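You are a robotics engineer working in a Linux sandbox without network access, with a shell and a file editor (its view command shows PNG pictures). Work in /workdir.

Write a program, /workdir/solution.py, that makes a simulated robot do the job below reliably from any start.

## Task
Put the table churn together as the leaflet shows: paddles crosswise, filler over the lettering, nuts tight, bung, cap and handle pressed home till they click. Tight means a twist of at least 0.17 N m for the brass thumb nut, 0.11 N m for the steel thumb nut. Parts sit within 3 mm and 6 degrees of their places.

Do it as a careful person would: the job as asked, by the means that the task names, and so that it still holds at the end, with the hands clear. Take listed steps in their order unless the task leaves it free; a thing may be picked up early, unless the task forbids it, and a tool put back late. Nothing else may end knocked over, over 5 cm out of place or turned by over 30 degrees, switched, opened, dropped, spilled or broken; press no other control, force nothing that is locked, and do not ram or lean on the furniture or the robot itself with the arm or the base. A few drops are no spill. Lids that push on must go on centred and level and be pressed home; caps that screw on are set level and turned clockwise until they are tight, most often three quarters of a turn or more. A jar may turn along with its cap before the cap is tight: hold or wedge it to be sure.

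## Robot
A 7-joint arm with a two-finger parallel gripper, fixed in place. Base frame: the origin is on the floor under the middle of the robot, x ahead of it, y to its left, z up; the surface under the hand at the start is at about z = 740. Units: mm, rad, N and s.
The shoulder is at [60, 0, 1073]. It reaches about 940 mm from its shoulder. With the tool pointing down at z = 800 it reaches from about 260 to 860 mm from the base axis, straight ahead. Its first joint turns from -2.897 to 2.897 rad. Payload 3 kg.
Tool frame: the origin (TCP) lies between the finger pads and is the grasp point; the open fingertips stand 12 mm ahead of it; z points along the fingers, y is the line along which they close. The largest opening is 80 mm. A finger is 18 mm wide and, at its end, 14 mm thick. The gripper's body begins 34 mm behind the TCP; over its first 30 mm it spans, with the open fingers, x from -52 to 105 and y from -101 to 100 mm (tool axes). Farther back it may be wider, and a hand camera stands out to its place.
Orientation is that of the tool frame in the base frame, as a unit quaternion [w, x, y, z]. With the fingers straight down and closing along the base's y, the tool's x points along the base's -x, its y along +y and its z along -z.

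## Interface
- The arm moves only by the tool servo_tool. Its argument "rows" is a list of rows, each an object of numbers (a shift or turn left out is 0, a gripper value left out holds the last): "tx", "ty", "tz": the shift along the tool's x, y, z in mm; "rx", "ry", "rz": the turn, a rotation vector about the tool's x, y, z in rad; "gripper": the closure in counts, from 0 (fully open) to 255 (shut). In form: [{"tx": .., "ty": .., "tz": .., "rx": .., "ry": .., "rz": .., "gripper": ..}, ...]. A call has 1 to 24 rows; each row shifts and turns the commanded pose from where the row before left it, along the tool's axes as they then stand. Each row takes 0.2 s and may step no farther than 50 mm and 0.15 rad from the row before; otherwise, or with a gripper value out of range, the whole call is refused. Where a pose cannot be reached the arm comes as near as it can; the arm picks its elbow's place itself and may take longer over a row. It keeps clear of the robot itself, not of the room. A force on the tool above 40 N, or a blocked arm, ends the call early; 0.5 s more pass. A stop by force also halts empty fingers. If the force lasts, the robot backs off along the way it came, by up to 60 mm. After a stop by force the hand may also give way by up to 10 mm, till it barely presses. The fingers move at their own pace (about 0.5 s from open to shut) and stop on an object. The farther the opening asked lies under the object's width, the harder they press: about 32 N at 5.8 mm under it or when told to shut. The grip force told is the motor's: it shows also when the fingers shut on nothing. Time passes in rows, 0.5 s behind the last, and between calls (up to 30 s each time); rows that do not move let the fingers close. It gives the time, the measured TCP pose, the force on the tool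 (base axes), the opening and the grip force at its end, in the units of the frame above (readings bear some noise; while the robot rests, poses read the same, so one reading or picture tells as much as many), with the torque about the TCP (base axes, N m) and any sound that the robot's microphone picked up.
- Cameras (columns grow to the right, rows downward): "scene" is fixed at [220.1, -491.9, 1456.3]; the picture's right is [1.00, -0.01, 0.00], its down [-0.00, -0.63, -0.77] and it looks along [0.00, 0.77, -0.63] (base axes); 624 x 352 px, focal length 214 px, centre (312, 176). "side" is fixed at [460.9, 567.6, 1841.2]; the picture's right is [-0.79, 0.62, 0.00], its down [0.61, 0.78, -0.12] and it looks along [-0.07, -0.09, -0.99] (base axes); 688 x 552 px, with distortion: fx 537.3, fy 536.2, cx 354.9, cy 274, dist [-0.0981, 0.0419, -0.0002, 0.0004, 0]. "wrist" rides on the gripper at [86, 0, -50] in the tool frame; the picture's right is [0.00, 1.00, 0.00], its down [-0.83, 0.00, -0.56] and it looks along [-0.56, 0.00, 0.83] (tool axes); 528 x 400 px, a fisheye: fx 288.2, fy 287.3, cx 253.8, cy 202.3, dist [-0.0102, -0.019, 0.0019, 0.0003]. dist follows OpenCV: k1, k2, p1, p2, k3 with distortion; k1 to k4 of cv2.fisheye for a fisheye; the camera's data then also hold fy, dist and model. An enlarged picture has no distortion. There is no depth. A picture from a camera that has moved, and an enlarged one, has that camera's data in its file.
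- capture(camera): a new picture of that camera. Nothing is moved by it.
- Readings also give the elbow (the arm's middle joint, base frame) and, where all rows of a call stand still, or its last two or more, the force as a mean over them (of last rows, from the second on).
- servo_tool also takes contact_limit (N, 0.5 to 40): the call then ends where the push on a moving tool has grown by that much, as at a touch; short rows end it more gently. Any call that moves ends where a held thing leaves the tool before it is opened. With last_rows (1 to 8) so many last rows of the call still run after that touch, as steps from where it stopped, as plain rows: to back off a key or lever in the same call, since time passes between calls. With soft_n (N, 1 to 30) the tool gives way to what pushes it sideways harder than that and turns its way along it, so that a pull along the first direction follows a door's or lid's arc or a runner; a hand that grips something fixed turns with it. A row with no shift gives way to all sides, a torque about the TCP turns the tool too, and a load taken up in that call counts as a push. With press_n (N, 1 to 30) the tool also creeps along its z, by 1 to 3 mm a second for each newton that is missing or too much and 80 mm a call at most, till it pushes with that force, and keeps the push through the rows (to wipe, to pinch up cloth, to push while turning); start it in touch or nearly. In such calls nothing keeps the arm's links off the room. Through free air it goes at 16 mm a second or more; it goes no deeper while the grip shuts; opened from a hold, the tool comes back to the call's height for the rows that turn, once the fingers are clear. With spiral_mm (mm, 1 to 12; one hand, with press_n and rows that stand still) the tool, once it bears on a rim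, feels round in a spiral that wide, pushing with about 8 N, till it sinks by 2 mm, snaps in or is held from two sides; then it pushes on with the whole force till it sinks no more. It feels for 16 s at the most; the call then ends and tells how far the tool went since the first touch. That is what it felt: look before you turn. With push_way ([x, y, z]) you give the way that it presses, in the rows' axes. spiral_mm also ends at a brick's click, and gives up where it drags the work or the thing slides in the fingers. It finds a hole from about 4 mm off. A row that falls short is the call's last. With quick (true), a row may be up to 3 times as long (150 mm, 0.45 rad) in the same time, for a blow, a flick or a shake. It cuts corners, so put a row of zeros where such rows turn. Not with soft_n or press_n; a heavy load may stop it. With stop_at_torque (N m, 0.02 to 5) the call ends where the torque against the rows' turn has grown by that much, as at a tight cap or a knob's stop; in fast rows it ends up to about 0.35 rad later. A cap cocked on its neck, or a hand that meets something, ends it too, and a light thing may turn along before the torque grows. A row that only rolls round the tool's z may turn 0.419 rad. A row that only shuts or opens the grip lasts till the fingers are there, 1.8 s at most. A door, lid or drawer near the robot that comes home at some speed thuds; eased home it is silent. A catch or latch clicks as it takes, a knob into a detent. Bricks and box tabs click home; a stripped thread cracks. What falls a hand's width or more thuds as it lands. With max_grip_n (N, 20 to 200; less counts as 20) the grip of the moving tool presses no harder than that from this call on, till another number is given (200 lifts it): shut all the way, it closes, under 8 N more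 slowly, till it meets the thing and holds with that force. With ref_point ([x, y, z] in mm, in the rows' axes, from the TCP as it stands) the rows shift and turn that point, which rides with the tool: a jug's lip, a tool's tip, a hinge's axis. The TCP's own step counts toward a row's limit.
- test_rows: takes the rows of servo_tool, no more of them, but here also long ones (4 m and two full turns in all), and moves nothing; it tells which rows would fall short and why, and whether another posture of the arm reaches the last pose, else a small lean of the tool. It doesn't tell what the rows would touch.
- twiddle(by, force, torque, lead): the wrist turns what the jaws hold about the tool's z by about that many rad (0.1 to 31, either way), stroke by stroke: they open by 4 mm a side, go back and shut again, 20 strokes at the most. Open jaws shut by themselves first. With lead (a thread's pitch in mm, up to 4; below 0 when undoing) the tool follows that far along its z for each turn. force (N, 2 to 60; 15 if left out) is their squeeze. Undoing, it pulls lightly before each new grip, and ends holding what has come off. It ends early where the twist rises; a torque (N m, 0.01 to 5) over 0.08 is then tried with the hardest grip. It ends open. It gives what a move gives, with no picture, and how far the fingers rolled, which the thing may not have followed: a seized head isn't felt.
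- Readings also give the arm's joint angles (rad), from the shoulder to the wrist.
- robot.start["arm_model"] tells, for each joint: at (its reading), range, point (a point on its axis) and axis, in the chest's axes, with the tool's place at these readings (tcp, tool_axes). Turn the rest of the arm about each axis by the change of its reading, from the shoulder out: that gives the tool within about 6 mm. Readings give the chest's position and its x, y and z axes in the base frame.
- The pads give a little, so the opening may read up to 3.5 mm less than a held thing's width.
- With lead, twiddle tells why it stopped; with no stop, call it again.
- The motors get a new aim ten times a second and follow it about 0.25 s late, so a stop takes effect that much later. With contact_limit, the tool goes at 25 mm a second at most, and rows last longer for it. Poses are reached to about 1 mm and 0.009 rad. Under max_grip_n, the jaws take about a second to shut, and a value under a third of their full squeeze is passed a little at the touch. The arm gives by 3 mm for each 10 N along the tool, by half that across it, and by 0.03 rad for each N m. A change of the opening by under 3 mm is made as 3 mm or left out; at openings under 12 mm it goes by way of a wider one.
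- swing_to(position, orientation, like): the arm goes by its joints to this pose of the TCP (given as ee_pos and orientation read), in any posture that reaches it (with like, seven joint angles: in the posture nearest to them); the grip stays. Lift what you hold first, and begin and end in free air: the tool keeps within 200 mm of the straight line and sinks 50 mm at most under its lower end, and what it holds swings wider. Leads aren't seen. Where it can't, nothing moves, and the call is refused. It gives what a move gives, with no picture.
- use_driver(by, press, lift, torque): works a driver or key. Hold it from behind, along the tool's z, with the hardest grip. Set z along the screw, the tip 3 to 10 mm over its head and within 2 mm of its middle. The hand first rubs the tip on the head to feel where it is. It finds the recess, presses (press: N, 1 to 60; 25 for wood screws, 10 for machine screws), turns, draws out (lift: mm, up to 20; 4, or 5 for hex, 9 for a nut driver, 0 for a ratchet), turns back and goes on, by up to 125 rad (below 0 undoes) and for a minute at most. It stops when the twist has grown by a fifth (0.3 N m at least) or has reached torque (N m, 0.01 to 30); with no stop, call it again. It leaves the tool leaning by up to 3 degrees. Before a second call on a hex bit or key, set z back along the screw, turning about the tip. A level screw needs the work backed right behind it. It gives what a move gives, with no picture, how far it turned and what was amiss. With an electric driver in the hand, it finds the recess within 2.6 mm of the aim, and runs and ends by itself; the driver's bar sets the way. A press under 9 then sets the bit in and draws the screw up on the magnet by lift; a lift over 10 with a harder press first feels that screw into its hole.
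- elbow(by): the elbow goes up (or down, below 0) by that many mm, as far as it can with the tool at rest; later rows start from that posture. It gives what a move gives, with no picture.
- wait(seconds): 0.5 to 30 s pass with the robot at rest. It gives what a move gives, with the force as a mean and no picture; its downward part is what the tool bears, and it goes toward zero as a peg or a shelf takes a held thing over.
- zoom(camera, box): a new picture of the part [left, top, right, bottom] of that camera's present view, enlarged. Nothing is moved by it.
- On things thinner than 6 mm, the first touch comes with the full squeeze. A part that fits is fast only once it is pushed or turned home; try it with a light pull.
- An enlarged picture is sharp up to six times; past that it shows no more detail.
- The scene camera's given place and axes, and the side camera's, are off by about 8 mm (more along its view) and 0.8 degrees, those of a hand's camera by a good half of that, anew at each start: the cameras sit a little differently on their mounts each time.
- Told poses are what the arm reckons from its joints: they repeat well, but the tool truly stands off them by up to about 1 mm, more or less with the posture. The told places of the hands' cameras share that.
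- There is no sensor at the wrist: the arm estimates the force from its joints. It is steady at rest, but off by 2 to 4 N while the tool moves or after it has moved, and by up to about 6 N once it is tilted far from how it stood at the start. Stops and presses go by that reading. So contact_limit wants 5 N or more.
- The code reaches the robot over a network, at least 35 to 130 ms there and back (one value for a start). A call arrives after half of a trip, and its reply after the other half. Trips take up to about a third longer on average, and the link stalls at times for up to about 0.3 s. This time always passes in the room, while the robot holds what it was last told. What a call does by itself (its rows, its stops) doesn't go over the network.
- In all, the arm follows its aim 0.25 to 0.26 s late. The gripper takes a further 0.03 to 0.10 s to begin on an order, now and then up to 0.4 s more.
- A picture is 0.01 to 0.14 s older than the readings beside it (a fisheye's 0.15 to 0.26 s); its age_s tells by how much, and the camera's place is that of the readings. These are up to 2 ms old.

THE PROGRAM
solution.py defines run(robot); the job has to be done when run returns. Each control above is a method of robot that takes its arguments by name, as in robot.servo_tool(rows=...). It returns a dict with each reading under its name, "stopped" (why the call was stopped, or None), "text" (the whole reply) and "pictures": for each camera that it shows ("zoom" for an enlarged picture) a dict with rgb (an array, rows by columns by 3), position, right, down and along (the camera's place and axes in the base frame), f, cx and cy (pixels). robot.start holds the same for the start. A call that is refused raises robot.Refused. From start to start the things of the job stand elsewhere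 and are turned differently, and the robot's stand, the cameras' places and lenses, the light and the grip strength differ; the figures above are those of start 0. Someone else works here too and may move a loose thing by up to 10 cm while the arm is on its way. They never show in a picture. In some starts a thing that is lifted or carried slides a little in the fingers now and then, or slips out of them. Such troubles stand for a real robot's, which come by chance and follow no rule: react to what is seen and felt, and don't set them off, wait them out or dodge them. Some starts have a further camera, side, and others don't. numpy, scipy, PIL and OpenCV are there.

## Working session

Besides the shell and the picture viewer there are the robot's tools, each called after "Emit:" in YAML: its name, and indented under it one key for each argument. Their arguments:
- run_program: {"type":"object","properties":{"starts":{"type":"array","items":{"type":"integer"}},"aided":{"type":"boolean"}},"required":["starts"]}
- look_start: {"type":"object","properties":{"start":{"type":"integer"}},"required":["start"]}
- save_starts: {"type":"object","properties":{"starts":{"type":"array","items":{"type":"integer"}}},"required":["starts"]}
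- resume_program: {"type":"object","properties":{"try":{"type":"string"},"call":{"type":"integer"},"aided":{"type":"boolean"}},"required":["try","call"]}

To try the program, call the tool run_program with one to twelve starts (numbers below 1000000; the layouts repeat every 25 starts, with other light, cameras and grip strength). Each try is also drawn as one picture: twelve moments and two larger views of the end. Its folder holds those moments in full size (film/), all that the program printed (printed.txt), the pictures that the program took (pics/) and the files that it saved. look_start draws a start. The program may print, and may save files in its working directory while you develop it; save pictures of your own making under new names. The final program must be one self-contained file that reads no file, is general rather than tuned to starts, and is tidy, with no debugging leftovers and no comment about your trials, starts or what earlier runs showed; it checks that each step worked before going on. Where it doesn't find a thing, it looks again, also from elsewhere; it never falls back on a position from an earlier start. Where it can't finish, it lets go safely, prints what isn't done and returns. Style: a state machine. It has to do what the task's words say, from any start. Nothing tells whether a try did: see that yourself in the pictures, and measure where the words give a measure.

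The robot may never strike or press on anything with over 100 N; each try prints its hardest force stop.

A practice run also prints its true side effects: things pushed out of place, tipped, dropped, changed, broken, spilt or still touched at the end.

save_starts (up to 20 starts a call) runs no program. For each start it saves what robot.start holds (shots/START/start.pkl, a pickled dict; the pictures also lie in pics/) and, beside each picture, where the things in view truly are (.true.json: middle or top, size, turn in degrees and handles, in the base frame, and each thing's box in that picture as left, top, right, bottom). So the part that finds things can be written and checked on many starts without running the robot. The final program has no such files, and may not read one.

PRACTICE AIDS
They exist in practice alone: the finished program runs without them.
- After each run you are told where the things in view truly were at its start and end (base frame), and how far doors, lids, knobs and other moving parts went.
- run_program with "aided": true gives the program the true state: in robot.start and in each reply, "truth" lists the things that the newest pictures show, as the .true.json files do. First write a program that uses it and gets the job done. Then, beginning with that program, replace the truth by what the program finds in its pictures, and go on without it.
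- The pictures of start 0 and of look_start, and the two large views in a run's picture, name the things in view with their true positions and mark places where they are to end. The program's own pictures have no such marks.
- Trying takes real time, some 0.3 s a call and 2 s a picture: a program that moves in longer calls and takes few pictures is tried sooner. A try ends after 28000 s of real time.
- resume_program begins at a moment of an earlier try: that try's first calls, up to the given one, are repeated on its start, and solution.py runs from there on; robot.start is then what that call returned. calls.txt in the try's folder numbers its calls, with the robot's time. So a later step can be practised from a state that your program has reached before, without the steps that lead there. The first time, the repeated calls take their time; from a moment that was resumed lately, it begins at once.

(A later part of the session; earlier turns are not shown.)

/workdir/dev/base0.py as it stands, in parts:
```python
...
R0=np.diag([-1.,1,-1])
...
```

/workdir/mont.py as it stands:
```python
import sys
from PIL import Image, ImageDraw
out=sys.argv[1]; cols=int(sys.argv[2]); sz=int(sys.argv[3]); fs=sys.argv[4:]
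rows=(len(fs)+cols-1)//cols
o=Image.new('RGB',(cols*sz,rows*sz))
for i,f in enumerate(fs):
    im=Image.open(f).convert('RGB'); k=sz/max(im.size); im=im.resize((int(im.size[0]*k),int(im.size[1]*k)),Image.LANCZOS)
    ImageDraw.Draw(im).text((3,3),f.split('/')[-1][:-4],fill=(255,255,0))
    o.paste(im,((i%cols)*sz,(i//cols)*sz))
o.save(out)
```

```bash
cd /workdir; d=$(ls -d runs/* | tail -1); ls $d; cat $d/printed.txt | cut -c1-60 | paste - - ; f=($d/pics/*zoom.png); python3 mont.py pics/m1.png 4 480 ${f[@]:0:12}; python3 mont.py pics/m2.png 5 380 ${f[@]:12:13} ${f[@]:32:2};  python3 mont.py pics/m3.png 4 480 ${f[@]:25:7} ${f[@]:34:3}
```

```text
calls.txt
film
film.png
log.pkl
pics
printed.txt
solution.py
crock -34 [-34.9 -39.4   7. ] [ 508.1  501.  1047.5]	crock 0 [-0.1  0.   0.1] [ 521.9  409.7 1023. ]
crock 0 [-0.8 -1.   0.5] [ 414.7  503.9 1023.4]	crock 25 [-0.1  0.7  0. ] [510.2 351.1 944.6]
crock 25 [ 0.8 -0.5  0.1] [361.7 470.6 944.7]	spindle 25 [-0.5  0.7 -0.4] [329.2 532.5 948.6]
spindle 25 [-0.3 -0.3 -0.3] [419.3 525.3 948.7]	sptip 25 [ 0.  -0.   0.4] [366.6 606.4 948.2]
sptip 25 [ 0.4 -0.2 -0.4] [390.1 604.6 947.4]	sptip 0 [-0.9  0.4  0.2] [380.5 634.3 954.2]
sptip -34 [ -9.  -17.8   6.7] [390.3 653.4 947.2]	spfoot 20 [-0.1  0.1  0.8] [378.2 555.7 876.9]
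paddle -34 [ 1.8 -3.6 22.9] [185.5 666.2 905.4]	paddle 25 [ 0.4 -0.2 -0.1] [137.2 588.4 835. ]
paddle 0 [-0.6 -0.3  0.2] [180.2 613.2 851. ]	pinion -34 [-24.9  -6.5  27.7] [312.8 642.4 948.2]
pinion 25 [-0.4 -0.7  0.1] [317.5 579.7 817.9]	stopped stopped in row 3: the force on the tool passed its l
brass -34 [ 1.3  1.4 45.2] [349.4 576.6 862.7]	brass 25 [-0.6 -0.8 -0.2] [323.5 506.8 814.6]
cap -34 [-0.4  0.4 -0.4] [269.9 550.3 818.1]	cap 25 [-0.4 -0.5  0.2] [244.  481.7 816. ]
bung -34 [ 0.5  0.9 -0.7] [271.2 463.8 821.8]	bung 25 [ 0.4 -0.5  0.5] [241.1 396.4 820.3]
collar -34 [ 0.7 -0.4 -0.3] [482.2 358.3 817.2]	collar 25 [-0.3  0.2 -0.2] [426.  311.9 814.6]
wheel -34 [ 0.3 -1.  -0.1] [546.4 305.8 845.4]	wheel 25 [-0.2 -0.5 -0.3] [477.3 263.  827.6]
wheel 25 [-0.5  0.1 -0. ] [473.3 296.8 827.9]	lid -34 [-14.4   3.7  20. ] [699.5 236.9 950.5]
lid 25 [ 0.  0. -1.] [568.2 235.8 872.8]	lid 0 [-0.  -1.1 -0.1] [645.2 178.3 908.4]
lid 25 [ 0.2 -0.4  0.2] [589.4 284.1 874. ]	steel -34 [-0.5 -0.6 -0.1] [693.   59.4 816.4]
steel 25 [-0.2 -0.4  0.5] [621.1  52.8 814.3]	handle -20 [-32.5 -68.   81.3] [750.4 317.9 948.8]
handle 10 [-0.2  0.1 -0.3] [737.8 382.6 844.4]	handle 0 [-0.3 -0.   0.1] [760.3 391.  848.9]
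```

View /workdir/pics/m1.png

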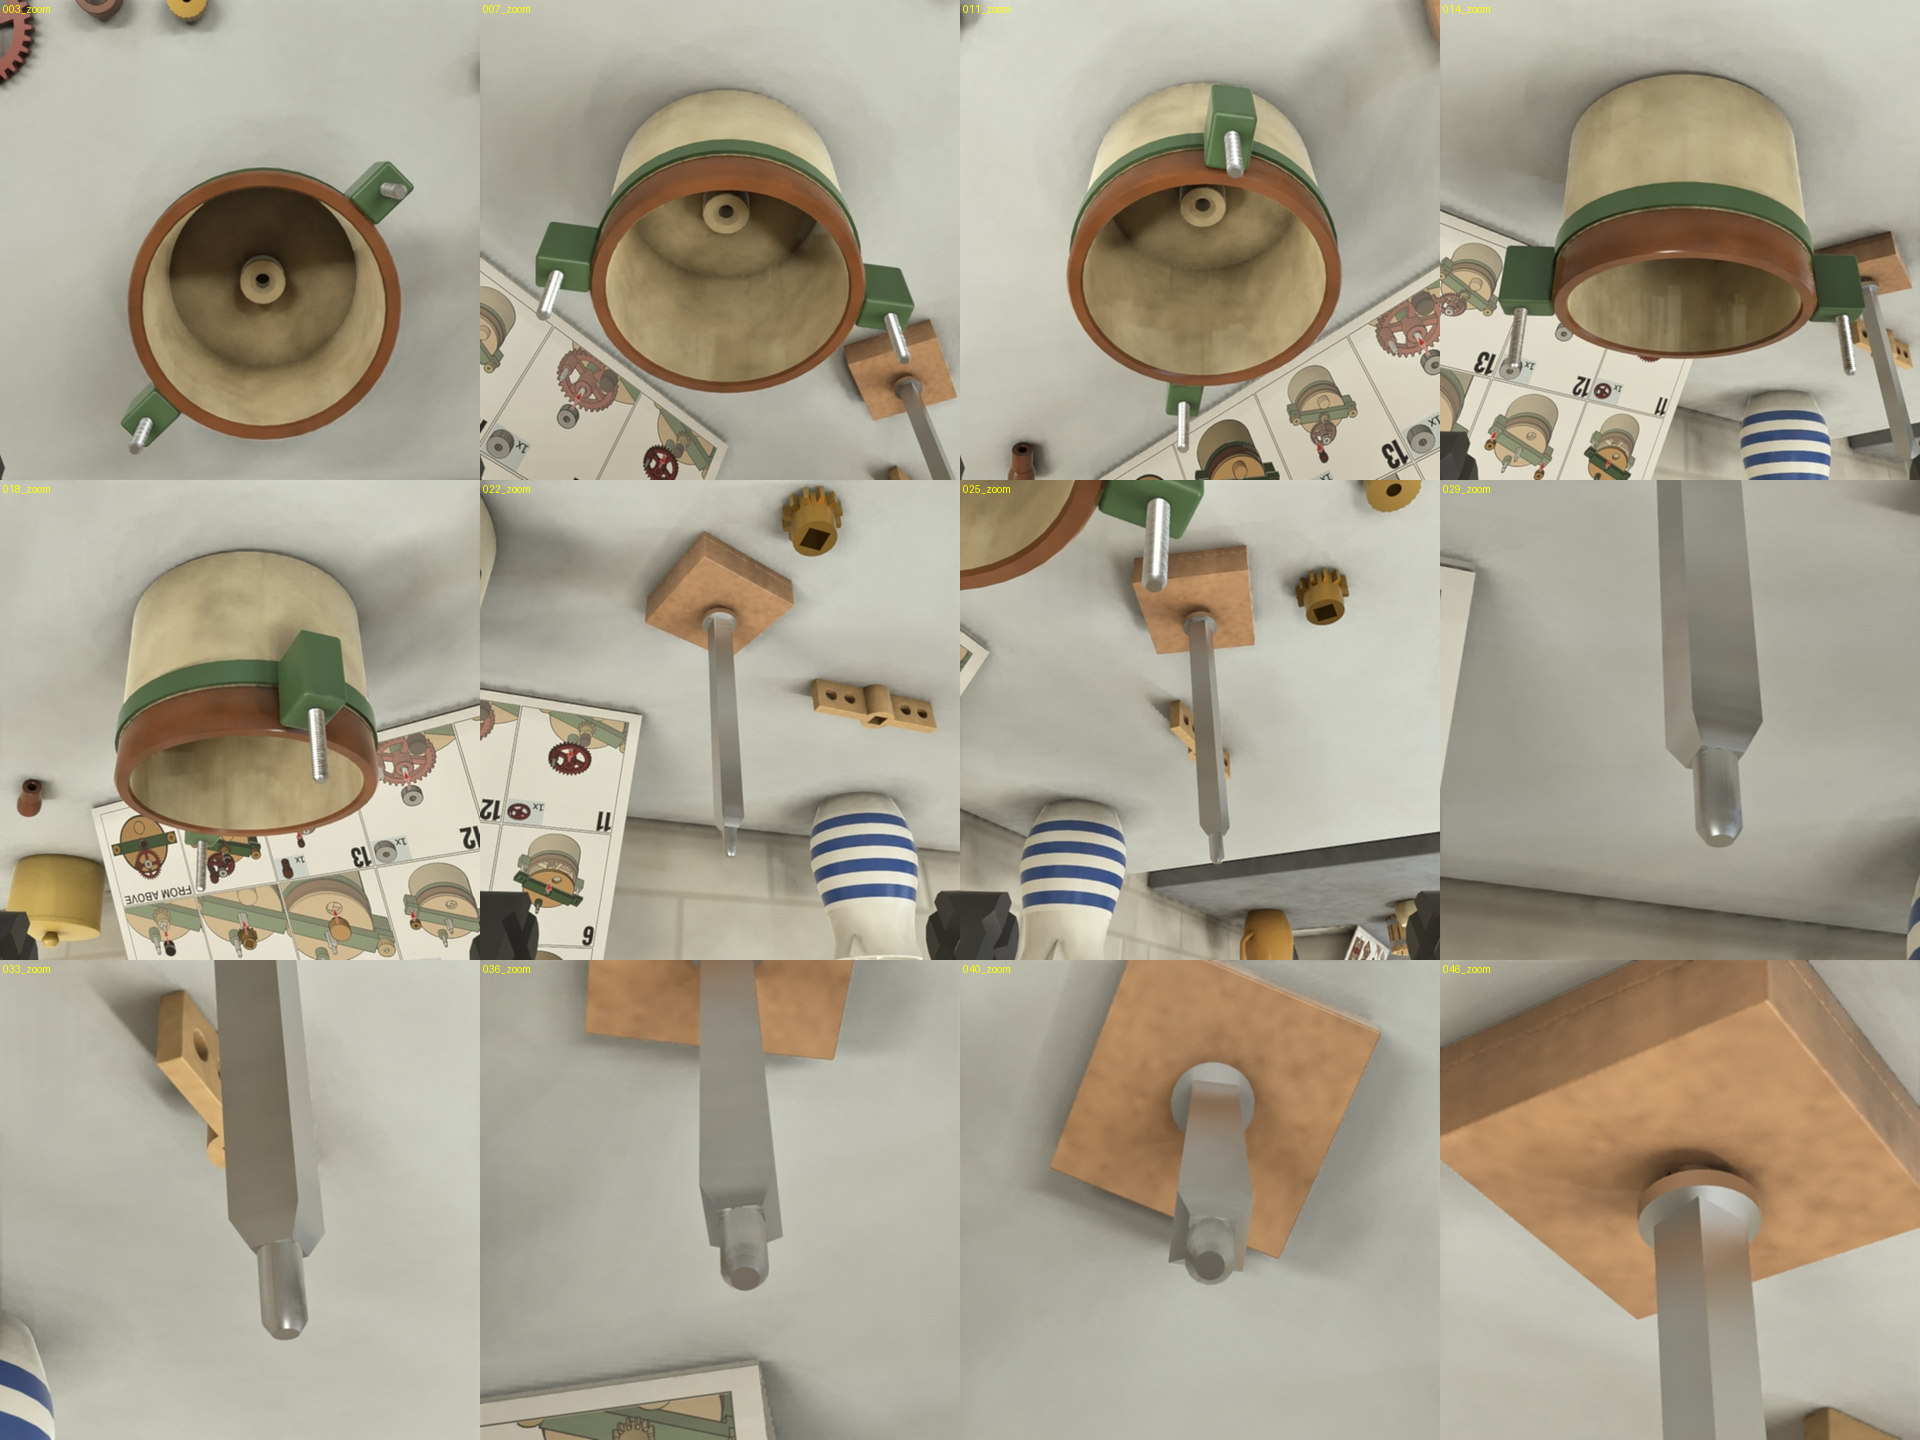

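View /workdir/pics/m2.png

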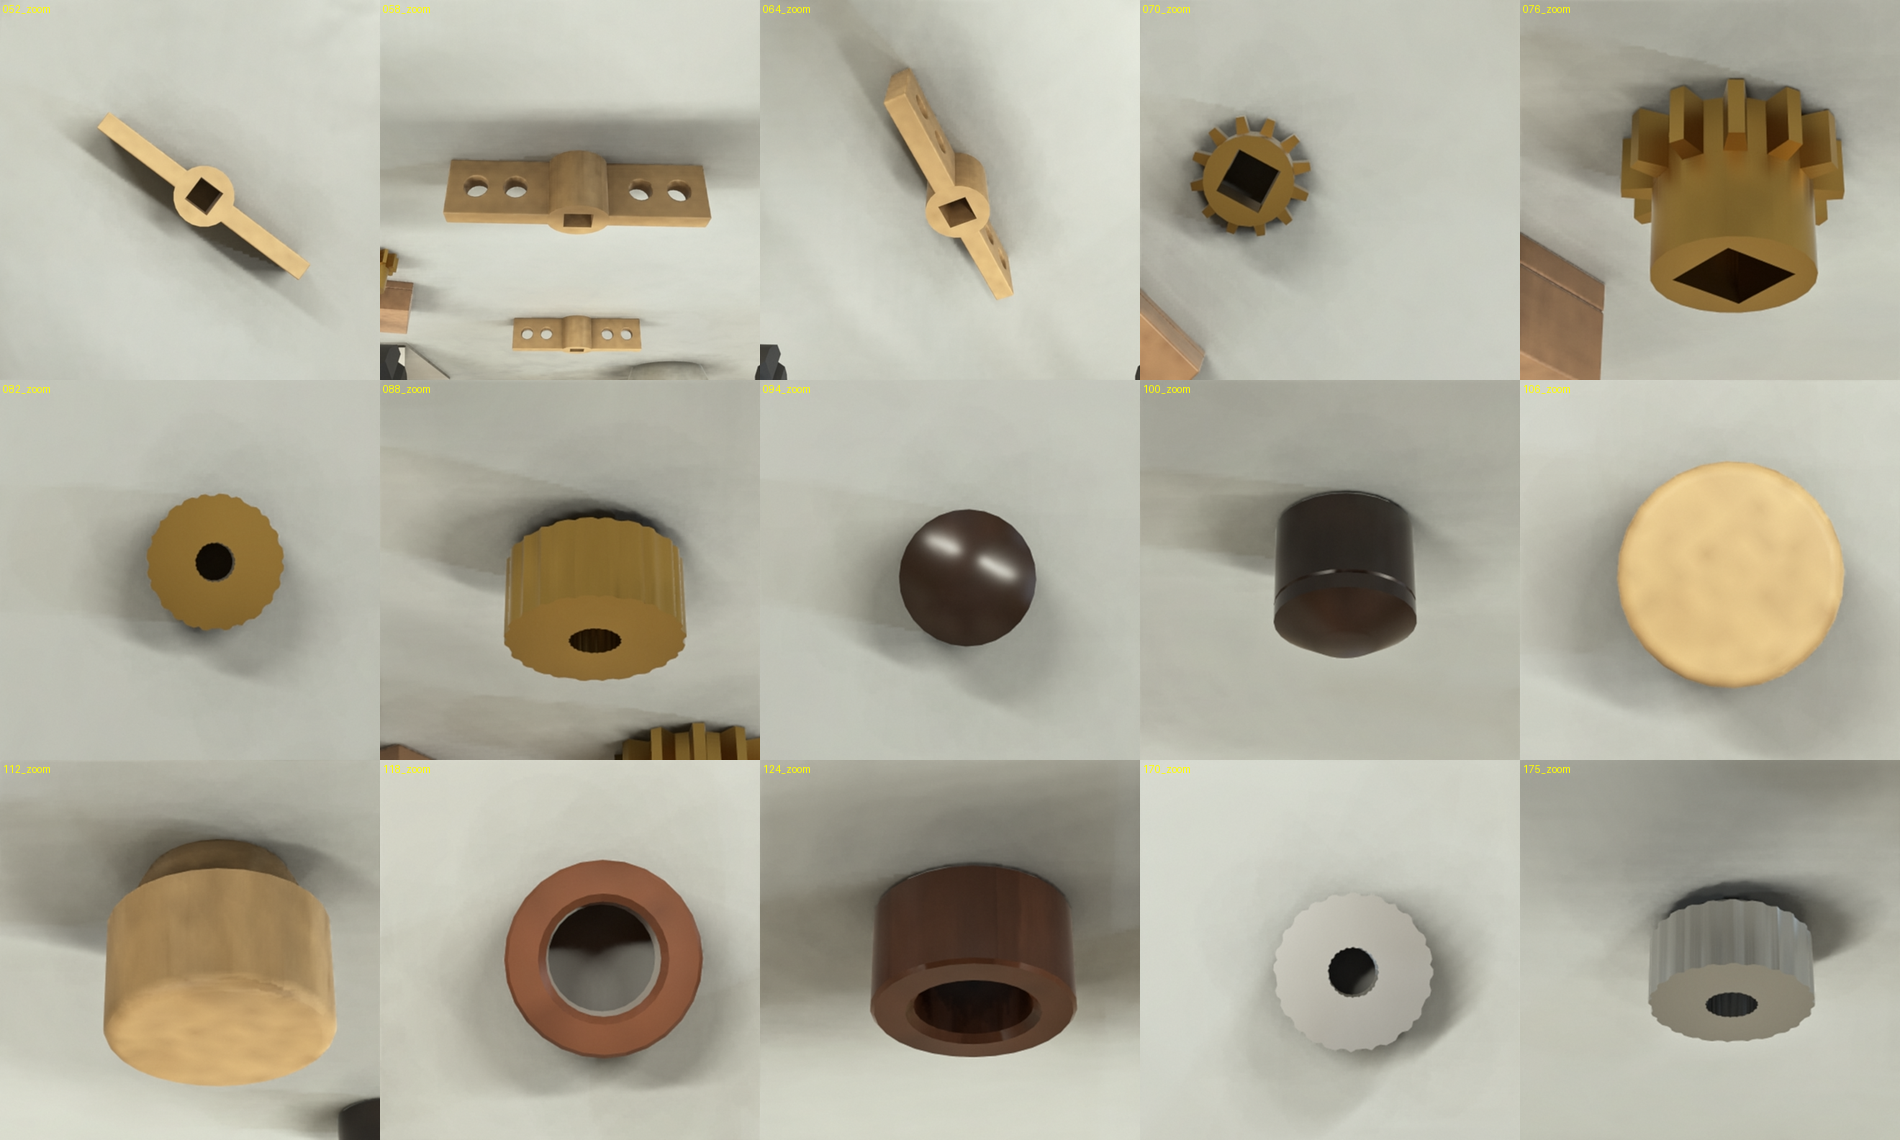

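View /workdir/pics/m3.png

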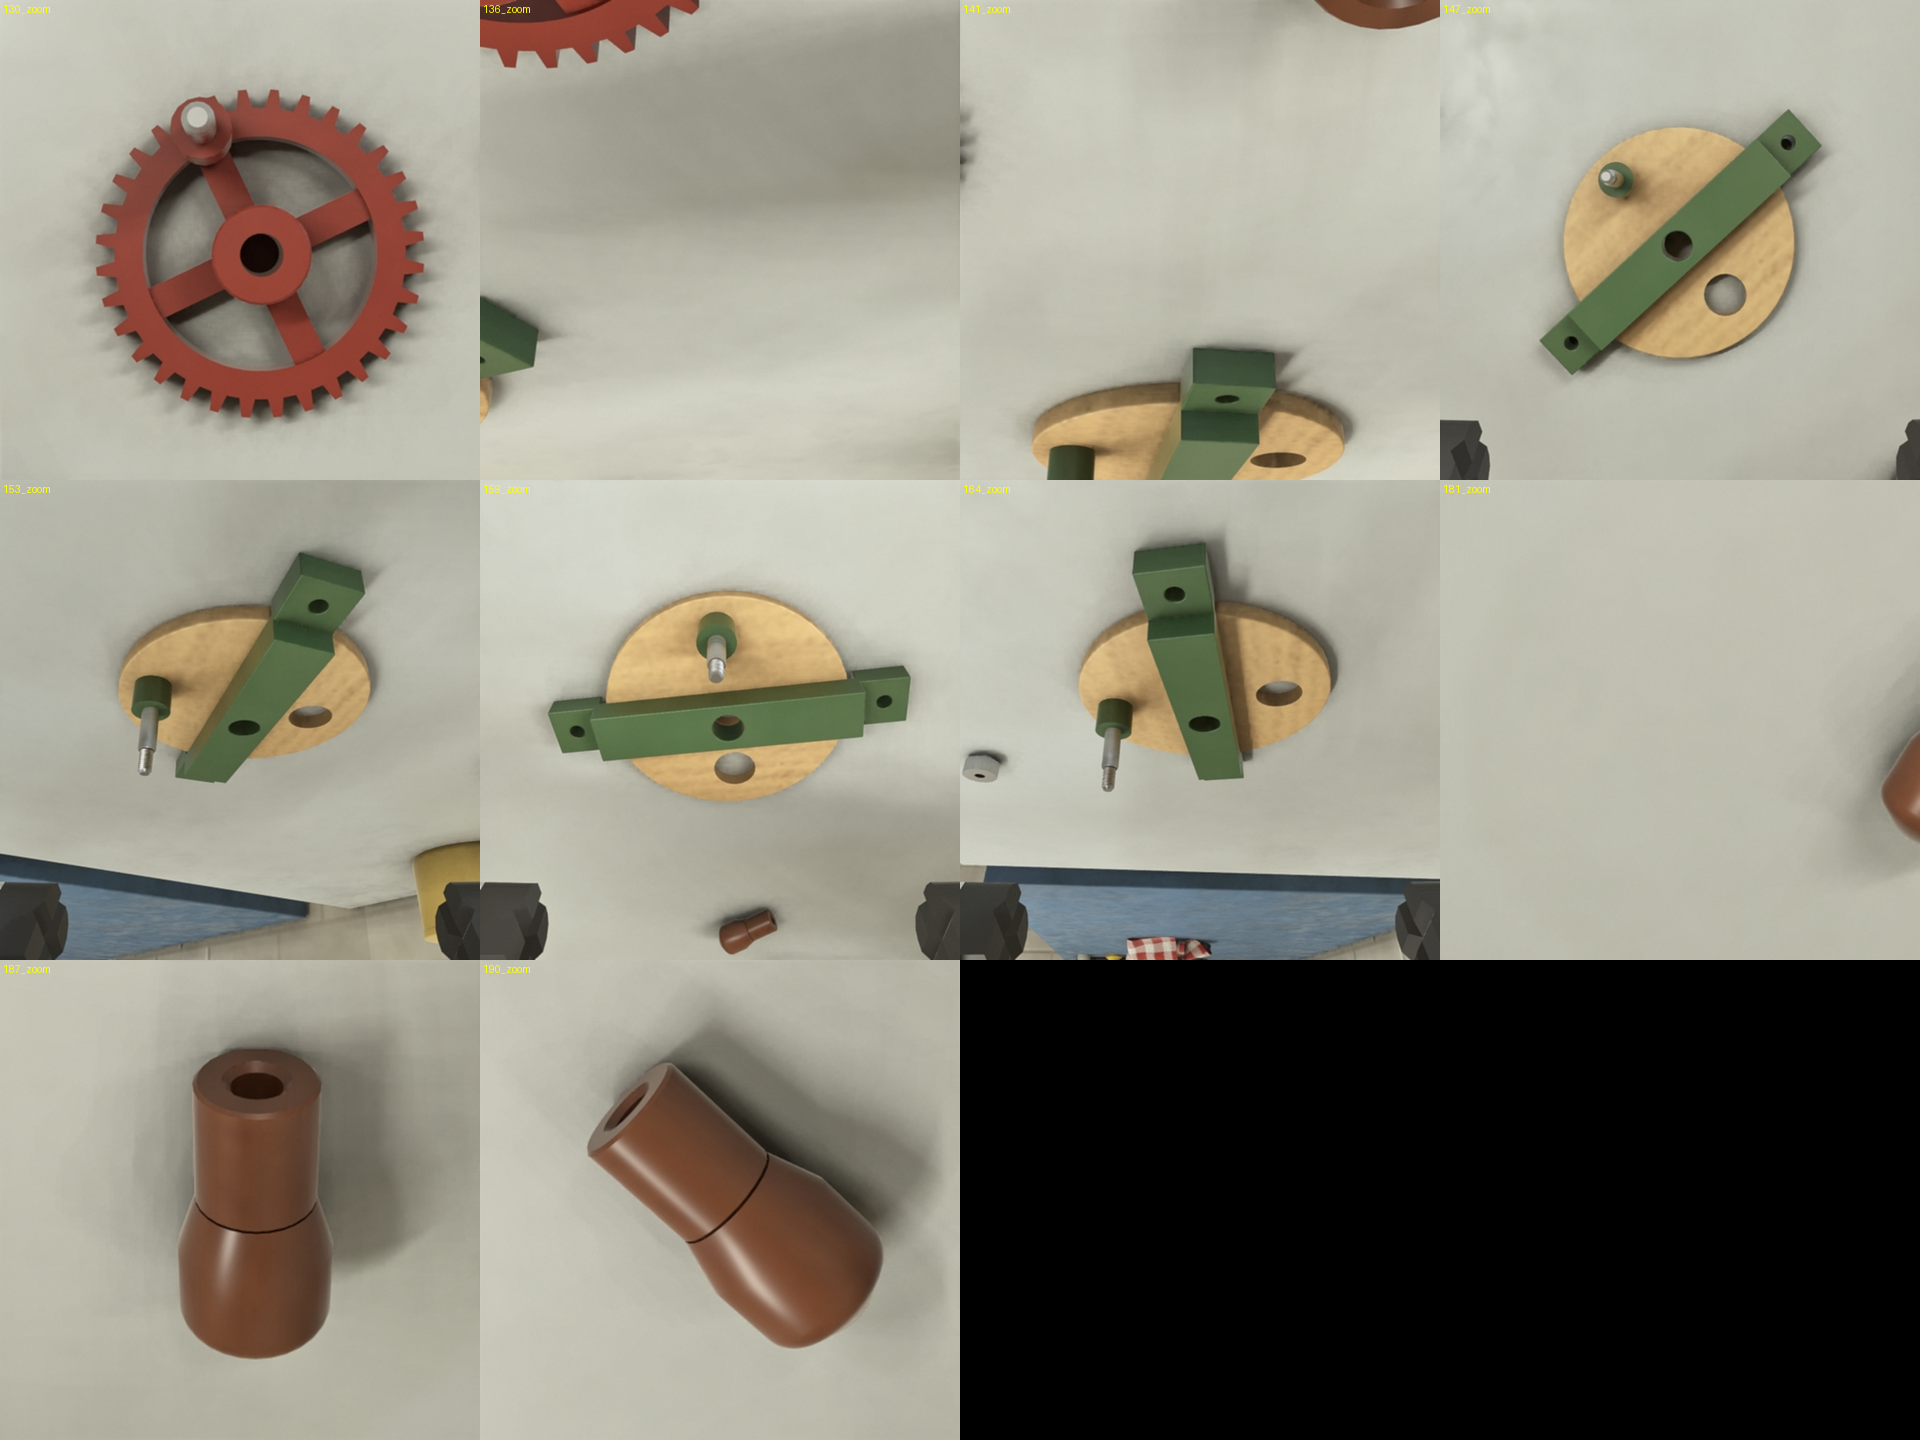

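```bash
cd /workdir; cat > chk.py <<'E'
import pickle, numpy as np
for s in range(25):
    st=pickle.load(open(f'shots/{s}/start.pkl','rb')); w=st['pictures']['wrist']; m=st['arm_model']
    Rt=np.array(st['chest axes']).T@np.array(m['tool_axes']).T
    Rc=np.array([w['right'],w['down'],w['along']]).T
    print(s,np.round(Rt.T@(w['position']-st['ee_pos']),1),np.round((Rt.T@Rc)[:,2],4),np.round((Rt.T@Rc)[0,0],4),w['f'],w['cx'],w['cy'],w['dist'],w['rgb'].shape[:2], np.round(w['rgb'].mean((0,1))))
E
python3 chk.py | sed -n '1,4p;10,12p;23,25p'; python3 - <<'E'
import pickle, json, glob
seen=set()
for f in sorted(glob.glob('/workdir/shots/*/pics/*.true.json')):
    for t in json.load(open(f))['things']:
        if t['name'] not in seen: seen.add(t['name'])
print(seen)
for f in sorted(glob.glob('/workdir/runs/005*/pics/*.true.json'))[:3]: print(f)
E
ls runs/005_start0/pics | head -12; head -5 runs/005_start0/calls.txt | cut -c1-300
```

```text
0 [ 86.3  -0.7 -49.6] [-0.5629  0.0011  0.8266] 0.0008 288.2 253.8 202.3 [-0.0102 -0.019   0.0019  0.0003] (400, 528) [152. 145. 130.]
1 [ 84.9  -0.6 -49.6] [-5.632e-01  3.000e-04  8.263e-01] 0.0004 288.2 253.8 202.3 [-0.0102 -0.019   0.0019  0.0003] (400, 528) [139. 123. 109.]
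2 [ 85.3   0.4 -49.5] [-5.613e-01  6.000e-04  8.276e-01] -0.0005 288.2 253.8 202.3 [-0.0102 -0.019   0.0019  0.0003] (400, 528) [132. 114. 106.]
3 [ 85.5  -0.1 -49.7] [-0.5615  0.002   0.8275] 0.0011 288.2 253.8 202.3 [-0.0102 -0.019   0.0019  0.0003] (400, 528) [158. 141. 121.]
9 [ 86.4   1.  -49.6] [-0.562   0.0014  0.8271] 0.0016 288.2 253.8 202.3 [-0.0102 -0.019   0.0019  0.0003] (400, 528) [128. 113. 101.]
10 [ 85.2  -0.3 -49.4] [-5.628e-01 -7.000e-04  8.267e-01] -0.0004 288.2 253.8 202.3 [-0.0102 -0.019   0.0019  0.0003] (400, 528) [153. 140. 127.]
11 [ 86.3   0.8 -49.5] [-5.626e-01  5.000e-04  8.267e-01] 0.001 288.2 253.8 202.3 [-0.0102 -0.019   0.0019  0.0003] (400, 528) [91. 77. 68.]
22 [ 85.6  -0.9 -49.8] [-0.5634  0.0013  0.8263] 0.0011 288.2 253.8 202.3 [-0.0102 -0.019   0.0019  0.0003] (400, 528) [143. 122. 105.]
23 [ 85.1  -0.7 -49.3] [-5.611e-01  8.000e-04  8.277e-01] 0.0003 288.2 253.8 202.3 [-0.0102 -0.019   0.0019  0.0003] (400, 528) [155. 141. 123.]
24 [ 87.2   0.8 -49.1] [-0.5624  0.0009  0.8268] 0.0011 288.2 253.8 202.3 [-0.0102 -0.019   0.0019  0.0003] (400, 528) [120. 113. 103.]
{'brass thumb nut', 'spindle holder', 'crank wheel', 'filler bung', 'churn spindle', 'churn lid', 'churn crock', 'paddle collar', 'spindle cap', 'churn pinion', 'crank handle', 'churn paddle', 'steel thumb nut'}
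000_scene.json
000_scene.png
000_side.json
000_side.png
000_wrist.json
000_wrist.png
003_zoom.json
003_zoom.png
007_zoom.json
007_zoom.png
011_zoom.json
011_zoom.png
1 2.3 s servo_tool
2 3.9 s wait
3 3.9 s zoom
4 6.2 s servo_tool
5 7.8 s wait
```

```bash
cd /workdir; python3 - <<'E'
import pickle, numpy as np
from scipy.spatial.transform import Rotation as Rot
L=pickle.load(open('runs/005_start0/log.pkl','rb'))
a=np.arctan2(0.5624,0.8269)
M=np.array([[0,1,0],[-np.cos(a),0,-np.sin(a)],[-np.sin(a),0,np.cos(a)]]).T
o=[]
for i,e in enumerate(L):
    w=e['pic']; Rc=np.array([w['right'],w['down'],w['along']]).T
    Rt=Rc@M.T
    o.append(np.r_[Rt.T@(w['position']-e['p']), Rot.from_matrix(e['R'].T@Rt).as_rotvec()*1000])
    if i%3==0: print(i,e['tag'],np.round(o[-1],1),w['f'],w['cx'],w['cy'])
print(np.mean(o,0),np.std(o,0))
E
```

```text
0 crock [ 86.   -0.5 -49.6   0.1  -1.2   0.1] 727.7 263.3 264.8
3 crock [ 87.   -0.1 -50.2   0.4   0.1   0. ] 649.1 263.3 264.7
6 spindle [ 87.    0.1 -50.    0.1   0.3  -1.4] 582.3 263.3 264.6
9 sptip [ 86.7  -0.5 -50.1   1.3  -1.9  -0.9] 1279.3 262.6 265.3
12 paddle [ 86.6  -0.2 -49.5   0.7  -0.4  -1.3] 835.7 263.0 264.8
15 pinion [ 86.5  -0.4 -49.8   0.9   0.6  -1.5] 1695.0 262.6 265.4
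18 brass [ 87.    0.  -50.1  -0.2  -1.3  -0.1] 1695.0 262.6 265.4
21 bung [ 86.3  -0.4 -49.4  -0.6  -0.2  -0.4] 1695.0 262.6 265.4
24 collar [ 86.7  -0.7 -50.2   0.5  -1.3  -0.1] 1695.0 262.6 265.4
27 wheel [ 86.   -0.6 -49.6  -0.7  -0.7  -0. ] 883.5 263.0 264.8
30 lid [ 86.9  -0.3 -49.4   1.3  -0.8  -1.6] 552.4 263.4 264.5
33 steel [ 86.6  -0.5 -50.   -0.8  -0.2  -0.1] 1695.0 262.6 265.4
36 handle [ 85.5  -0.4 -49.7  -1.    0.3  -2.1] 1550.1 262.7 265.5
[ 86.56634781  -0.38735622 -49.83820157   0.1313589   -0.65658696
  -0.65129118] [0.42662532 0.25902209 0.24544627 1.10542274 0.87206223 0.65594621]
```

```bash
cd /workdir; cat > dev/meas_lib.py <<'E'
import numpy as np, cv2, pickle
from scipy.spatial.transform import Rotation as Rot
from scipy.optimize import least_squares
def rot(v): return cv2.Rodrigues(np.asarray(v,float))[0]
class Cam:
    def __init__(s,pic,corr=np.zeros(6)):
        s.pic=pic
        R=np.array([pic['right'],pic['down'],pic['along']],float).T
        u,_,vt=np.linalg.svd(R); s.R0=u@vt; s.C0=np.array(pic['position'],float)
        s.f=pic['f']; s.c=np.array([pic['cx']-.5,pic['cy']-.5]); s.set(corr)
        s.img=pic['rgb'].astype(np.float32)
    def set(s,corr):
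        s.C=s.C0+s.R0@corr[:3]; s.R=s.R0@rot(corr[3:]*1e-3); return s
    def proj(s,P):
        q=(P-s.C)@s.R; return q[...,:2]/q[...,2:]*s.f+s.c
    def ray(s,uv):
        uv=np.asarray(uv,float); d=np.concatenate([(uv-s.c)/s.f,np.ones(uv.shape[:-1]+(1,))],-1)@s.R.T
        return d/np.linalg.norm(d,axis=-1,keepdims=True)
    def onz(s,uv,z):
        d=s.ray(uv); return s.C+d*((z-s.C[2])/d[...,2:])
    def ortho(s,o,ex,ey,w,h,k):
        X,Y=np.meshgrid((np.arange(int(w*k))+.5)/k-w/2,h/2-(np.arange(int(h*k))+.5)/k)
        uv=s.proj(o+X[...,None]*ex+Y[...,None]*ey).astype(np.float32)
        return cv2.remap(s.pic['rgb'],uv[...,0],uv[...,1],cv2.INTER_CUBIC)
class Shape:
    def __init__(s): s.E=[]; s.solid=[]; s.hole=[]
    def ring(s,r,z,x=0,y=0,n=48): s.E.append(('ring',x,y,r,z,n))
    def line(s,a,b,n=12): s.E.append(('line',np.array(a,float),np.array(b,float),n))
    def side(s,r0,z0,r1,z1,x=0,y=0,n=10): s.E.append(('side',x,y,r0,z0,r1,z1,n))
    def cyl(s,r,z0,z1,x=0,y=0,r1=None,hole=False): (s.hole if hole else s.solid).append(('cyl',x,y,r,r if r1 is None else r1,z0,z1))
    def box(s,x0,x1,y0,y1,z0,z1,hole=False): (s.hole if hole else s.solid).append(('box',x0,x1,y0,y1,z0,z1))
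    def rect(s,x0,x1,y0,y1,z,n=12):
        c=[(x0,y0,z),(x1,y0,z),(x1,y1,z),(x0,y1,z)]
        for i in range(4): s.line(c[i],c[(i+1)%4],n)
    def edges(s,eye):
        P=[];T=[]
        for e in s.E:
            if e[0]=='ring':
                _,x,y,r,z,n=e; a=(np.arange(n)+.5)*2*np.pi/n
                P.append(np.c_[x+r*np.cos(a),y+r*np.sin(a),np.full(n,z)]); T.append(np.c_[-np.sin(a),np.cos(a),0*a])
            elif e[0]=='line':
                _,a,b,n=e; t=((np.arange(n)+.5)/n*.9+.05)[:,None]; P.append(a+t*(b-a)); T.append(np.tile((b-a)/np.linalg.norm(b-a),(n,1)))
            else:
                _,x,y,r0,z0,r1,z1,n=e; k=(r1-r0)/(z1-z0); d=np.hypot(eye[0]-x,eye[1]-y)
                c=np.clip((r0+k*(eye[2]-z0))/d,-1,1); a0=np.arctan2(eye[1]-y,eye[0]-x); t=((np.arange(n)+.5)/n*.9+.05)[:,None]
                for sg in (1,-1):
                    a=a0+sg*np.arccos(c); A=np.array([x+r0*np.cos(a),y+r0*np.sin(a),z0]); B=np.array([x+r1*np.cos(a),y+r1*np.sin(a),z1])
                    P.append(A+t*(B-A)); T.append(np.tile((B-A)/np.linalg.norm(B-A),(n,1)))
        return np.vstack(P),np.vstack(T)
    def inside(s,Q,m=0.12):
        def test(o,m):
            if o[0]=='cyl':
                _,x,y,r0,r1,z0,z1=o; r=r0+(r1-r0)*(Q[...,2]-z0)/(z1-z0)
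                return (Q[...,2]>z0+m)&(Q[...,2]<z1-m)&(np.hypot(Q[...,0]-x,Q[...,1]-y)<r-m)
            _,x0,x1,y0,y1,z0,z1=o
            return (Q[...,0]>x0+m)&(Q[...,0]<x1-m)&(Q[...,1]>y0+m)&(Q[...,1]<y1-m)&(Q[...,2]>z0+m)&(Q[...,2]<z1-m)
        r=np.zeros(Q.shape[:-1],bool)
        for o in s.solid: r|=test(o,m)
        for o in s.hole: r&=~test(o,-m)
        return r
    def visible(s,P,eye):
        d=eye-P; d/=np.linalg.norm(d,axis=1,keepdims=True)
        t=np.r_[0,.4,.8,1.3,np.arange(2,40,1.),np.arange(40,160,2.)]
        return ~s.inside(P[:,None]+d[:,None]*t[None,:,None]).any(1)
def observe(cam,shape,R,t):
    eye=R.T@(cam.C-t); P,T=shape.edges(eye); W=P@R.T+t
    uv=cam.proj(W); tg=cam.proj(W+0.1*T@R.T)-uv; tg/=np.linalg.norm(tg,axis=1,keepdims=True)+1e-12
    return P,eye,uv,np.c_[-tg[:,1],tg[:,0]]
def search(cam,uv,n,rad):
    s=np.arange(-np.ceil(rad)-2,np.ceil(rad)+2.01,.5); tg=np.c_[n[:,1],-n[:,0]]; prof=0
    for o in (-2,-1,0,1,2):
        q=(uv[:,None]+n[:,None]*s[None,:,None]+o*tg[:,None]).astype(np.float32)
        prof=prof+cv2.remap(cam.img,q[...,0],q[...,1],cv2.INTER_LINEAR,borderMode=cv2.BORDER_REPLICATE)/5
    from scipy.ndimage import gaussian_filter1d
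    g=np.linalg.norm(gaussian_filter1d(prof,1.6,axis=1,order=1),axis=2)*2
    pk=np.zeros_like(g,bool); pk[:,1:-1]=(g[:,1:-1]>=g[:,:-2])&(g[:,1:-1]>g[:,2:])&(g[:,1:-1]>2.0)
    sc=pk*g/(g+8)*np.exp(-.5*(s/(rad*.6))**2)*(abs(s)<=rad); i=np.clip(sc.argmax(1),1,len(s)-2); k=np.arange(len(i))
    a,b,c=g[k,i-1],g[k,i],g[k,i+1]; off=s[i]+.5*np.clip(.5*(a-c)/(a-2*b+c-1e-9),-1,1)
    return off,(sc[k,i]>0)*b/(b+6)
def fit(x0,build,cams,rads=(12,8,5,3,2,2),prior=None,verbose=True):
    """build(x)-> corr(list per cam), [(cam idx, shape,R,t)]"""
    x=np.array(x0,float)
    for rad in rads:
        corr,items=build(x); data=[]
        for c,k in zip(cams,corr): c.set(k)
        for i,sh,R,t in items:
            P,eye,uv,n=observe(cams[i],sh,R,t); h,w=cams[i].img.shape[:2]
            m=sh.visible(P,eye)&(uv>4).all(1)&(uv[:,0]<w-4)&(uv[:,1]<h-4)
            off,wt=search(cams[i],uv[m],n[m],rad); data.append((m,uv[m]+n[m]*off[:,None],n[m],wt))
        def res(x):
            corr,items=build(x); out=[]
            for c,k in zip(cams,corr): c.set(k)
            for (i,sh,R,t),(m,tg,n,wt) in zip(items,data):
                uv=observe(cams[i],sh,R,t)[2]; out.append(((uv[m]-tg)*n).sum(1)*wt)
            if prior is not None: out.append((x-x0)/prior)
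            return np.concatenate(out)
        x=least_squares(res,x,loss='cauchy',f_scale=max(.4,rad/5),max_nfev=8,x_scale=1.0,diff_step=None).x
        r=res(x)
    if verbose: print('median res',np.median(abs(r)),len(r))
    return x
def draw(cam,items,k=2):
    im=cv2.resize(cam.pic['rgb'],None,fx=k,fy=k,interpolation=cv2.INTER_CUBIC)
    for sh,R,t in items:
        P,eye,uv,n=observe(cam,sh,R,t)
        for p in uv[sh.visible(P,eye)]: cv2.circle(im,tuple(np.int32(((p+.5)*k-.5)*16)),int(16*1.3),(0,60,255),-1,cv2.LINE_AA,4)
    return im
def save(name,ims,cols,sz=None):
    if sz: ims=[cv2.resize(i,(sz,int(sz*i.shape[0]/i.shape[1])),interpolation=cv2.INTER_AREA) for i in ims]
    while len(ims)%cols: ims.append(np.zeros_like(ims[0]))
    cv2.imwrite(name,np.vstack([np.hstack(ims[i:i+cols]) for i in range(0,len(ims),cols)])[...,::-1])
def tri(cams,uvs):
    A=0;b=0
    for c,u in zip(cams,uvs):
        d=c.ray(u); M=np.eye(3)-np.outer(d,d); A=A+M; b=b+M@c.C
    return np.linalg.solve(A,b)
E
cat > dev/m1.py <<'E'
from meas_lib import *
L=pickle.load(open('../runs/005_start0/log.pkl','rb'))
cams=[Cam(e['pic']) for e in L]
k=528/480; k2=528/380
# hand-picked points (montage px)
def m1(x,y): return np.array([x%480,y%480])*k
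def m2(x,y): return np.array([x%380,y%380])*k2
pts={'bear':[(0,m1(263,280)),(1,m1(726,212)),(2,m1(1203,205))],
 'studA':[(0,m1(398,191)),(1,m1(904,357)),(2,m1(1235,169)),(3,m1(1850,371)),(4,m1(320,775))],
 'studB':[(0,m1(136,448)),(1,m1(543,314)),(2,m1(1184,447)),(3,m1(1513,373)),(4,m1(201,888))],
 'brass':[(17,m2(214,561)),(18,m2(595,640))],'collar':[(23,m2(603,958)),(24,m2(973,1005))],'steel':[(32,m2(1353,972)),(33,m2(1731,1004))],
 'pin':[(15,m2(1248,181)),(16,m2(1734,275))],'pad':[(12,m2(204,196)),(13,m2(577,220)),(14,m2(957,212))],
 'lidh':[(28,m1(1677,245)),(29,m1(244,727)),(30,m1(728,727)),(31,m1(1204,723))],
 'lidpost':[(28,m1(1606,177)),(29,m1(145,772)),(30,m1(716,676)),(31,m1(1108,789))],
 'lidA':[(28,m1(1787,143)),(29,m1(318,606)),(30,m1(884,701)),(31,m1(1174,594)),(27,m1(1226,398))],
 'lidfill':[(28,m1(1725,294)),(29,m1(310,716)),(30,m1(735,767)),(31,m1(1279,693)),(27,m1(1278,460))],
 'sptip':[(5,m1(731,854)),(6,m1(1217,862)),(7,m1(1719,842)),(8,m1(284,1335)),(9,m1(745,1277)),(10,m1(1210,1264))]}
def res(x,show=False):
    for c in cams: c.set(x)
    o=[]
    for n,l in pts.items():
        P=tri([cams[i] for i,_ in l],[u for _,u in l])
        r=[(cams[i].proj(P)-u)*np.linalg.norm(P-cams[i].C)/cams[i].f for i,u in l]; o+=r
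        if show: print(n,np.round(P,1),np.round(np.linalg.norm(r,axis=1),2))
    return np.concatenate(o)
x=least_squares(res,np.zeros(6),loss='soft_l1',f_scale=.5).x; print(np.round(x,2)); res(x,True)
E
cd dev; python3 m1.py
```

```text
[-3.01 -2.58 -4.74 -1.94  1.07 -1.13]
bear [514.4 508.6 763.1] [0.12 0.04 0.09]
studA [437.1 515.2 864.8] [0.64 0.15 0.41 0.9  0.54]
studB [591.1 501.6 866.7] [0.25 1.27 1.08 2.67 1.13]
brass [328.2 536.1 753. ] [0.27 0.27]
collar [448.3 330.3 751.9] [0.02 0.02]
steel [651.   55.3 750.9] [0.05 0.05]
pin [320.5 609.3 758.4] [0.26 0.26]
pad [175.8 626.5 762.7] [0.23 0.21 0.1 ]
lidh [672.9 218.7 760.4] [0.06 0.15 0.14 0.11]
lidpost [651.1 178.8 791.3] [0.24 0.26 0.69 0.32]
lidA [605.5 256.3 750.4] [0.29 0.2  0.36 0.06 0.26]
lidfill [690.9 251.  746.7] [0.09 0.18 0.32 0.22 0.24]
sptip [377.4 632.2 895.2] [0.87 0.14 0.46 0.59 0.13 0.35]
```

```bash
cd /workdir/dev; cat > m2.py <<'E'
from meas_lib import *
L=pickle.load(open('../runs/005_start0/log.pkl','rb'))
cams=[Cam(e['pic']) for e in L]
corr0=np.array([-3.01,-2.58,-4.74,-1.94,1.07,-1.13])
def Rz(a): return rot([0,0,a])
def crock(d):
    s=Shape()
    s.ring(d['ri'],d['h'],n=60); s.ring(d['ro'],d['h']-1,n=60); s.cyl(d['ro'],d['h']-15,d['h']); s.cyl(d['rb'],0,d['h']); s.cyl(d['ri'],6,200,hole=True)
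    s.side(d['rb'],5,d['rb'],65)
    for g in (1,-1):
        s.side(d['rs'],d['hl']+2,d['rs'],124,x=g*d['st']); s.cyl(d['rs'],d['hl'],127,x=g*d['st'])
        s.box(*sorted((g*60,g*d['xl'])),-d['wl'],d['wl'],d['hl']-26,d['hl'])
        for k in (1,-1):
            s.line((g*66,k*d['wl'],d['hl']-.5),(g*(d['xl']-2),k*d['wl'],d['hl']-.5),6)
        s.line((g*d['xl'],-7,d['hl']-.5),(g*d['xl'],7,d['hl']-.5),6)
    s.ring(d['rbe'],d['hbe'],n=24); s.ring(d['rh'],d['hbe']-2.5,n=16)
    return s
def lid(d):
    s=Shape()
    s.ring(d['r'],d['t'],n=80); s.cyl(d['r'],0,d['t'])
    s.rect(-d['xb'],d['xb'],-d['w'],d['w'],d['hb'],16); s.box(-d['xb'],d['xb'],-d['w'],d['w'],0,d['hb']); s.box(-d['xe'],d['xe'],-d['w'],d['w'],0,d['hl'])
    for g in (1,-1):
        s.line((g*d['xe'],-d['w'],d['hl']),(g*d['xe'],d['w'],d['hl']),8)
        for k in (1,-1): s.line((g*d['xb'],k*d['w'],d['hl']),(g*d['xe'],k*d['w'],d['hl']),6)
        s.ring(d['rl'],d['hl'],x=g*d['st'],n=16)
    s.ring(d['rc'],d['hb'],n=24); s.ring(d['rf'],d['t'],y=-d['yf'],n=24)
    s.ring(d['rp'],d['hp'],y=d['yp'],n=24); s.cyl(d['rp'],0,d['hp'],y=d['yp']); s.side(d['ra'],d['hp']+1,d['ra'],38,y=d['yp']); s.cyl(d['ra'],0,40,y=d['yp']); s.side(d['rt'],43,d['rt'],50,y=d['yp'],n=5)
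    return s
def nut(d):
    s=Shape(); s.ring(d['r'],d['h']); s.ring(d['ri'],d['h'],n=24); s.side(d['r'],1,d['r'],d['h']); s.cyl(d['r'],0,d['h']); return s
def collar(d):
    s=Shape(); s.ring(d['r'],d['h']-.6); s.ring(d['ri'],d['h']-1.2,n=24); s.side(d['r'],1,d['r'],d['h']-1); s.cyl(d['r'],0,d['h']-.6); s.cyl(d['ri']+.3,-1,20,hole=True); return s
def pinion(d):
    s=Shape(); s.ring(d['r'],d['h']); s.rect(-d['a'],d['a'],-d['a'],d['a'],d['h']); s.side(d['r'],11,d['r'],d['h']); s.cyl(d['r'],0,d['h']); return s
def paddle(d):
    s=Shape(); s.ring(d['r'],d['h']); s.rect(-d['a'],d['a'],-d['a'],d['a'],d['h']); s.cyl(d['r'],0,d['h']); s.box(-d['l'],d['l'],-d['w'],d['w'],0,d['h'])
    for g in (1,-1):
        s.line((g*d['l'],-d['w'],d['h']),(g*d['l'],d['w'],d['h']),5)
        for k in (1,-1): s.line((g*12,k*d['w'],d['h']),(g*d['l'],k*d['w'],d['h'])); s.line((g*d['l'],k*d['w'],0),(g*d['l'],k*d['w'],d['h']),5)
    return s
O={'crock':(crock,dict(ri=55,ro=61.5,h=100,rb=60,rs=3,hl=100,st=77.3,xl=88,wl=9,rbe=12.5,hbe=24,rh=3.8),[514.2,508.5,np.radians(175)],[0,1,2,3,4]),
'lid':(lid,dict(r=61,t=8,xb=64,w=12.5,hb=22,xe=90,hl=12,rl=3.6,st=77.3,rc=7.6,rf=11,yf=37,rp=8,hp=22,yp=45,ra=4,rt=3),[673,218.7,np.radians(151)],[28,29,30,31]),
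'brass':(nut,dict(r=10.9,h=14,ri=3.1),[328.2,536.1,0],[17,18]),
'steel':(nut,dict(r=9.9,h=12,ri=3.1),[651,55.3,0],[32,33]),
'collar':(collar,dict(r=12.5,h=14,ri=7.3),[448.3,330.3,0],[23,24]),
'pinion':(pinion,dict(r=9.8,h=20,a=5.3),[320.5,609.3,np.radians(135)],[15,16]),
'paddle':(paddle,dict(r=11.5,h=24,a=5.3,l=50,w=4),[175.8,626.5,np.radians(133)],[12,13,14])}
x0=list(corr0); idx={}
for n,(f,d,p,v) in O.items(): idx[n]=len(x0); x0+=[p[0],p[1],p[2]*100]+list(d.values())
x0=np.array(x0)
def one(n,x,zt=739.):
    f,d,p,v=O[n]; dd=dict(zip(d,x[3:])); sh=f(dd); return [(i,sh,Rz(x[2]/100),np.array([x[0],x[1],zt])) for i in v],dd
ims=[]
for n,(f,d,p,v) in O.items():
    xx=x0[idx[n]:idx[n]+3+len(d)]
    xx=fit(xx,lambda x:([corr0]*len(cams),one(n,x)[0]),cams,prior=np.r_[3,3,3,[2.]*len(d)])
    its,dd=one(n,xx); print(n,np.round(xx[:3],2),{k:round(float(v),2) for k,v in dd.items()})
    for i,sh,R,t in its[-2:] if n in('crock','lid') else its[-1:]: ims.append(draw(cams[i],[(sh,R,t)]))
save('../pics/m.png',ims,3,560)
E
time python3 m2.py
```

```text
median res 0.21529135472608513 949
crock [514.58 508.27 305.06] {'ri': 55.69, 'ro': 63.03, 'h': 98.12, 'rb': 62.69, 'rs': 2.95, 'hl': 98.4, 'st': 77.51, 'xl': 87.19, 'wl': 8.78, 'rbe': 12.65, 'hbe': 26.23, 'rh': 4.09}
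median res 0.15820142465305195 1177
lid [673.19 218.71 263.38] {'r': 61.42, 't': 7.62, 'xb': 65.63, 'w': 12.9, 'hb': 21.59, 'xe': 89.44, 'hl': 11.58, 'rl': 3.71, 'st': 77.69, 'rc': 7.62, 'rf': 11.24, 'yf': 37.01, 'rp': 8.88, 'hp': 21.78, 'yp': 45.76, 'ra': 3.96, 'rt': 2.86}
median res 0.3254655254163058 176
brass [328.24 536.23   0.  ] {'r': 11.13, 'h': 14.0, 'ri': 3.23}
median res 0.13457029894076128 178
steel [651.02  55.3   -0.  ] {'r': 10.43, 'h': 11.98, 'ri': 3.25}
median res 0.2009490152237397 167
collar [448.35 330.38  -0.  ] {'r': 12.86, 'h': 14.23, 'ri': 7.49}
median res 0.07994765028203102 238
pinion [320.28 608.86 235.43] {'r': 10.35, 'h': 19.8, 'a': 5.38}
median res 0.14988511012015546 507
paddle [175.72 626.52 231.65] {'r': 11.93, 'h': 23.77, 'a': 5.35, 'l': 49.46, 'w': 3.92}
real	0m4.934s
user	0m7.712s
sys	0m0.241s
```

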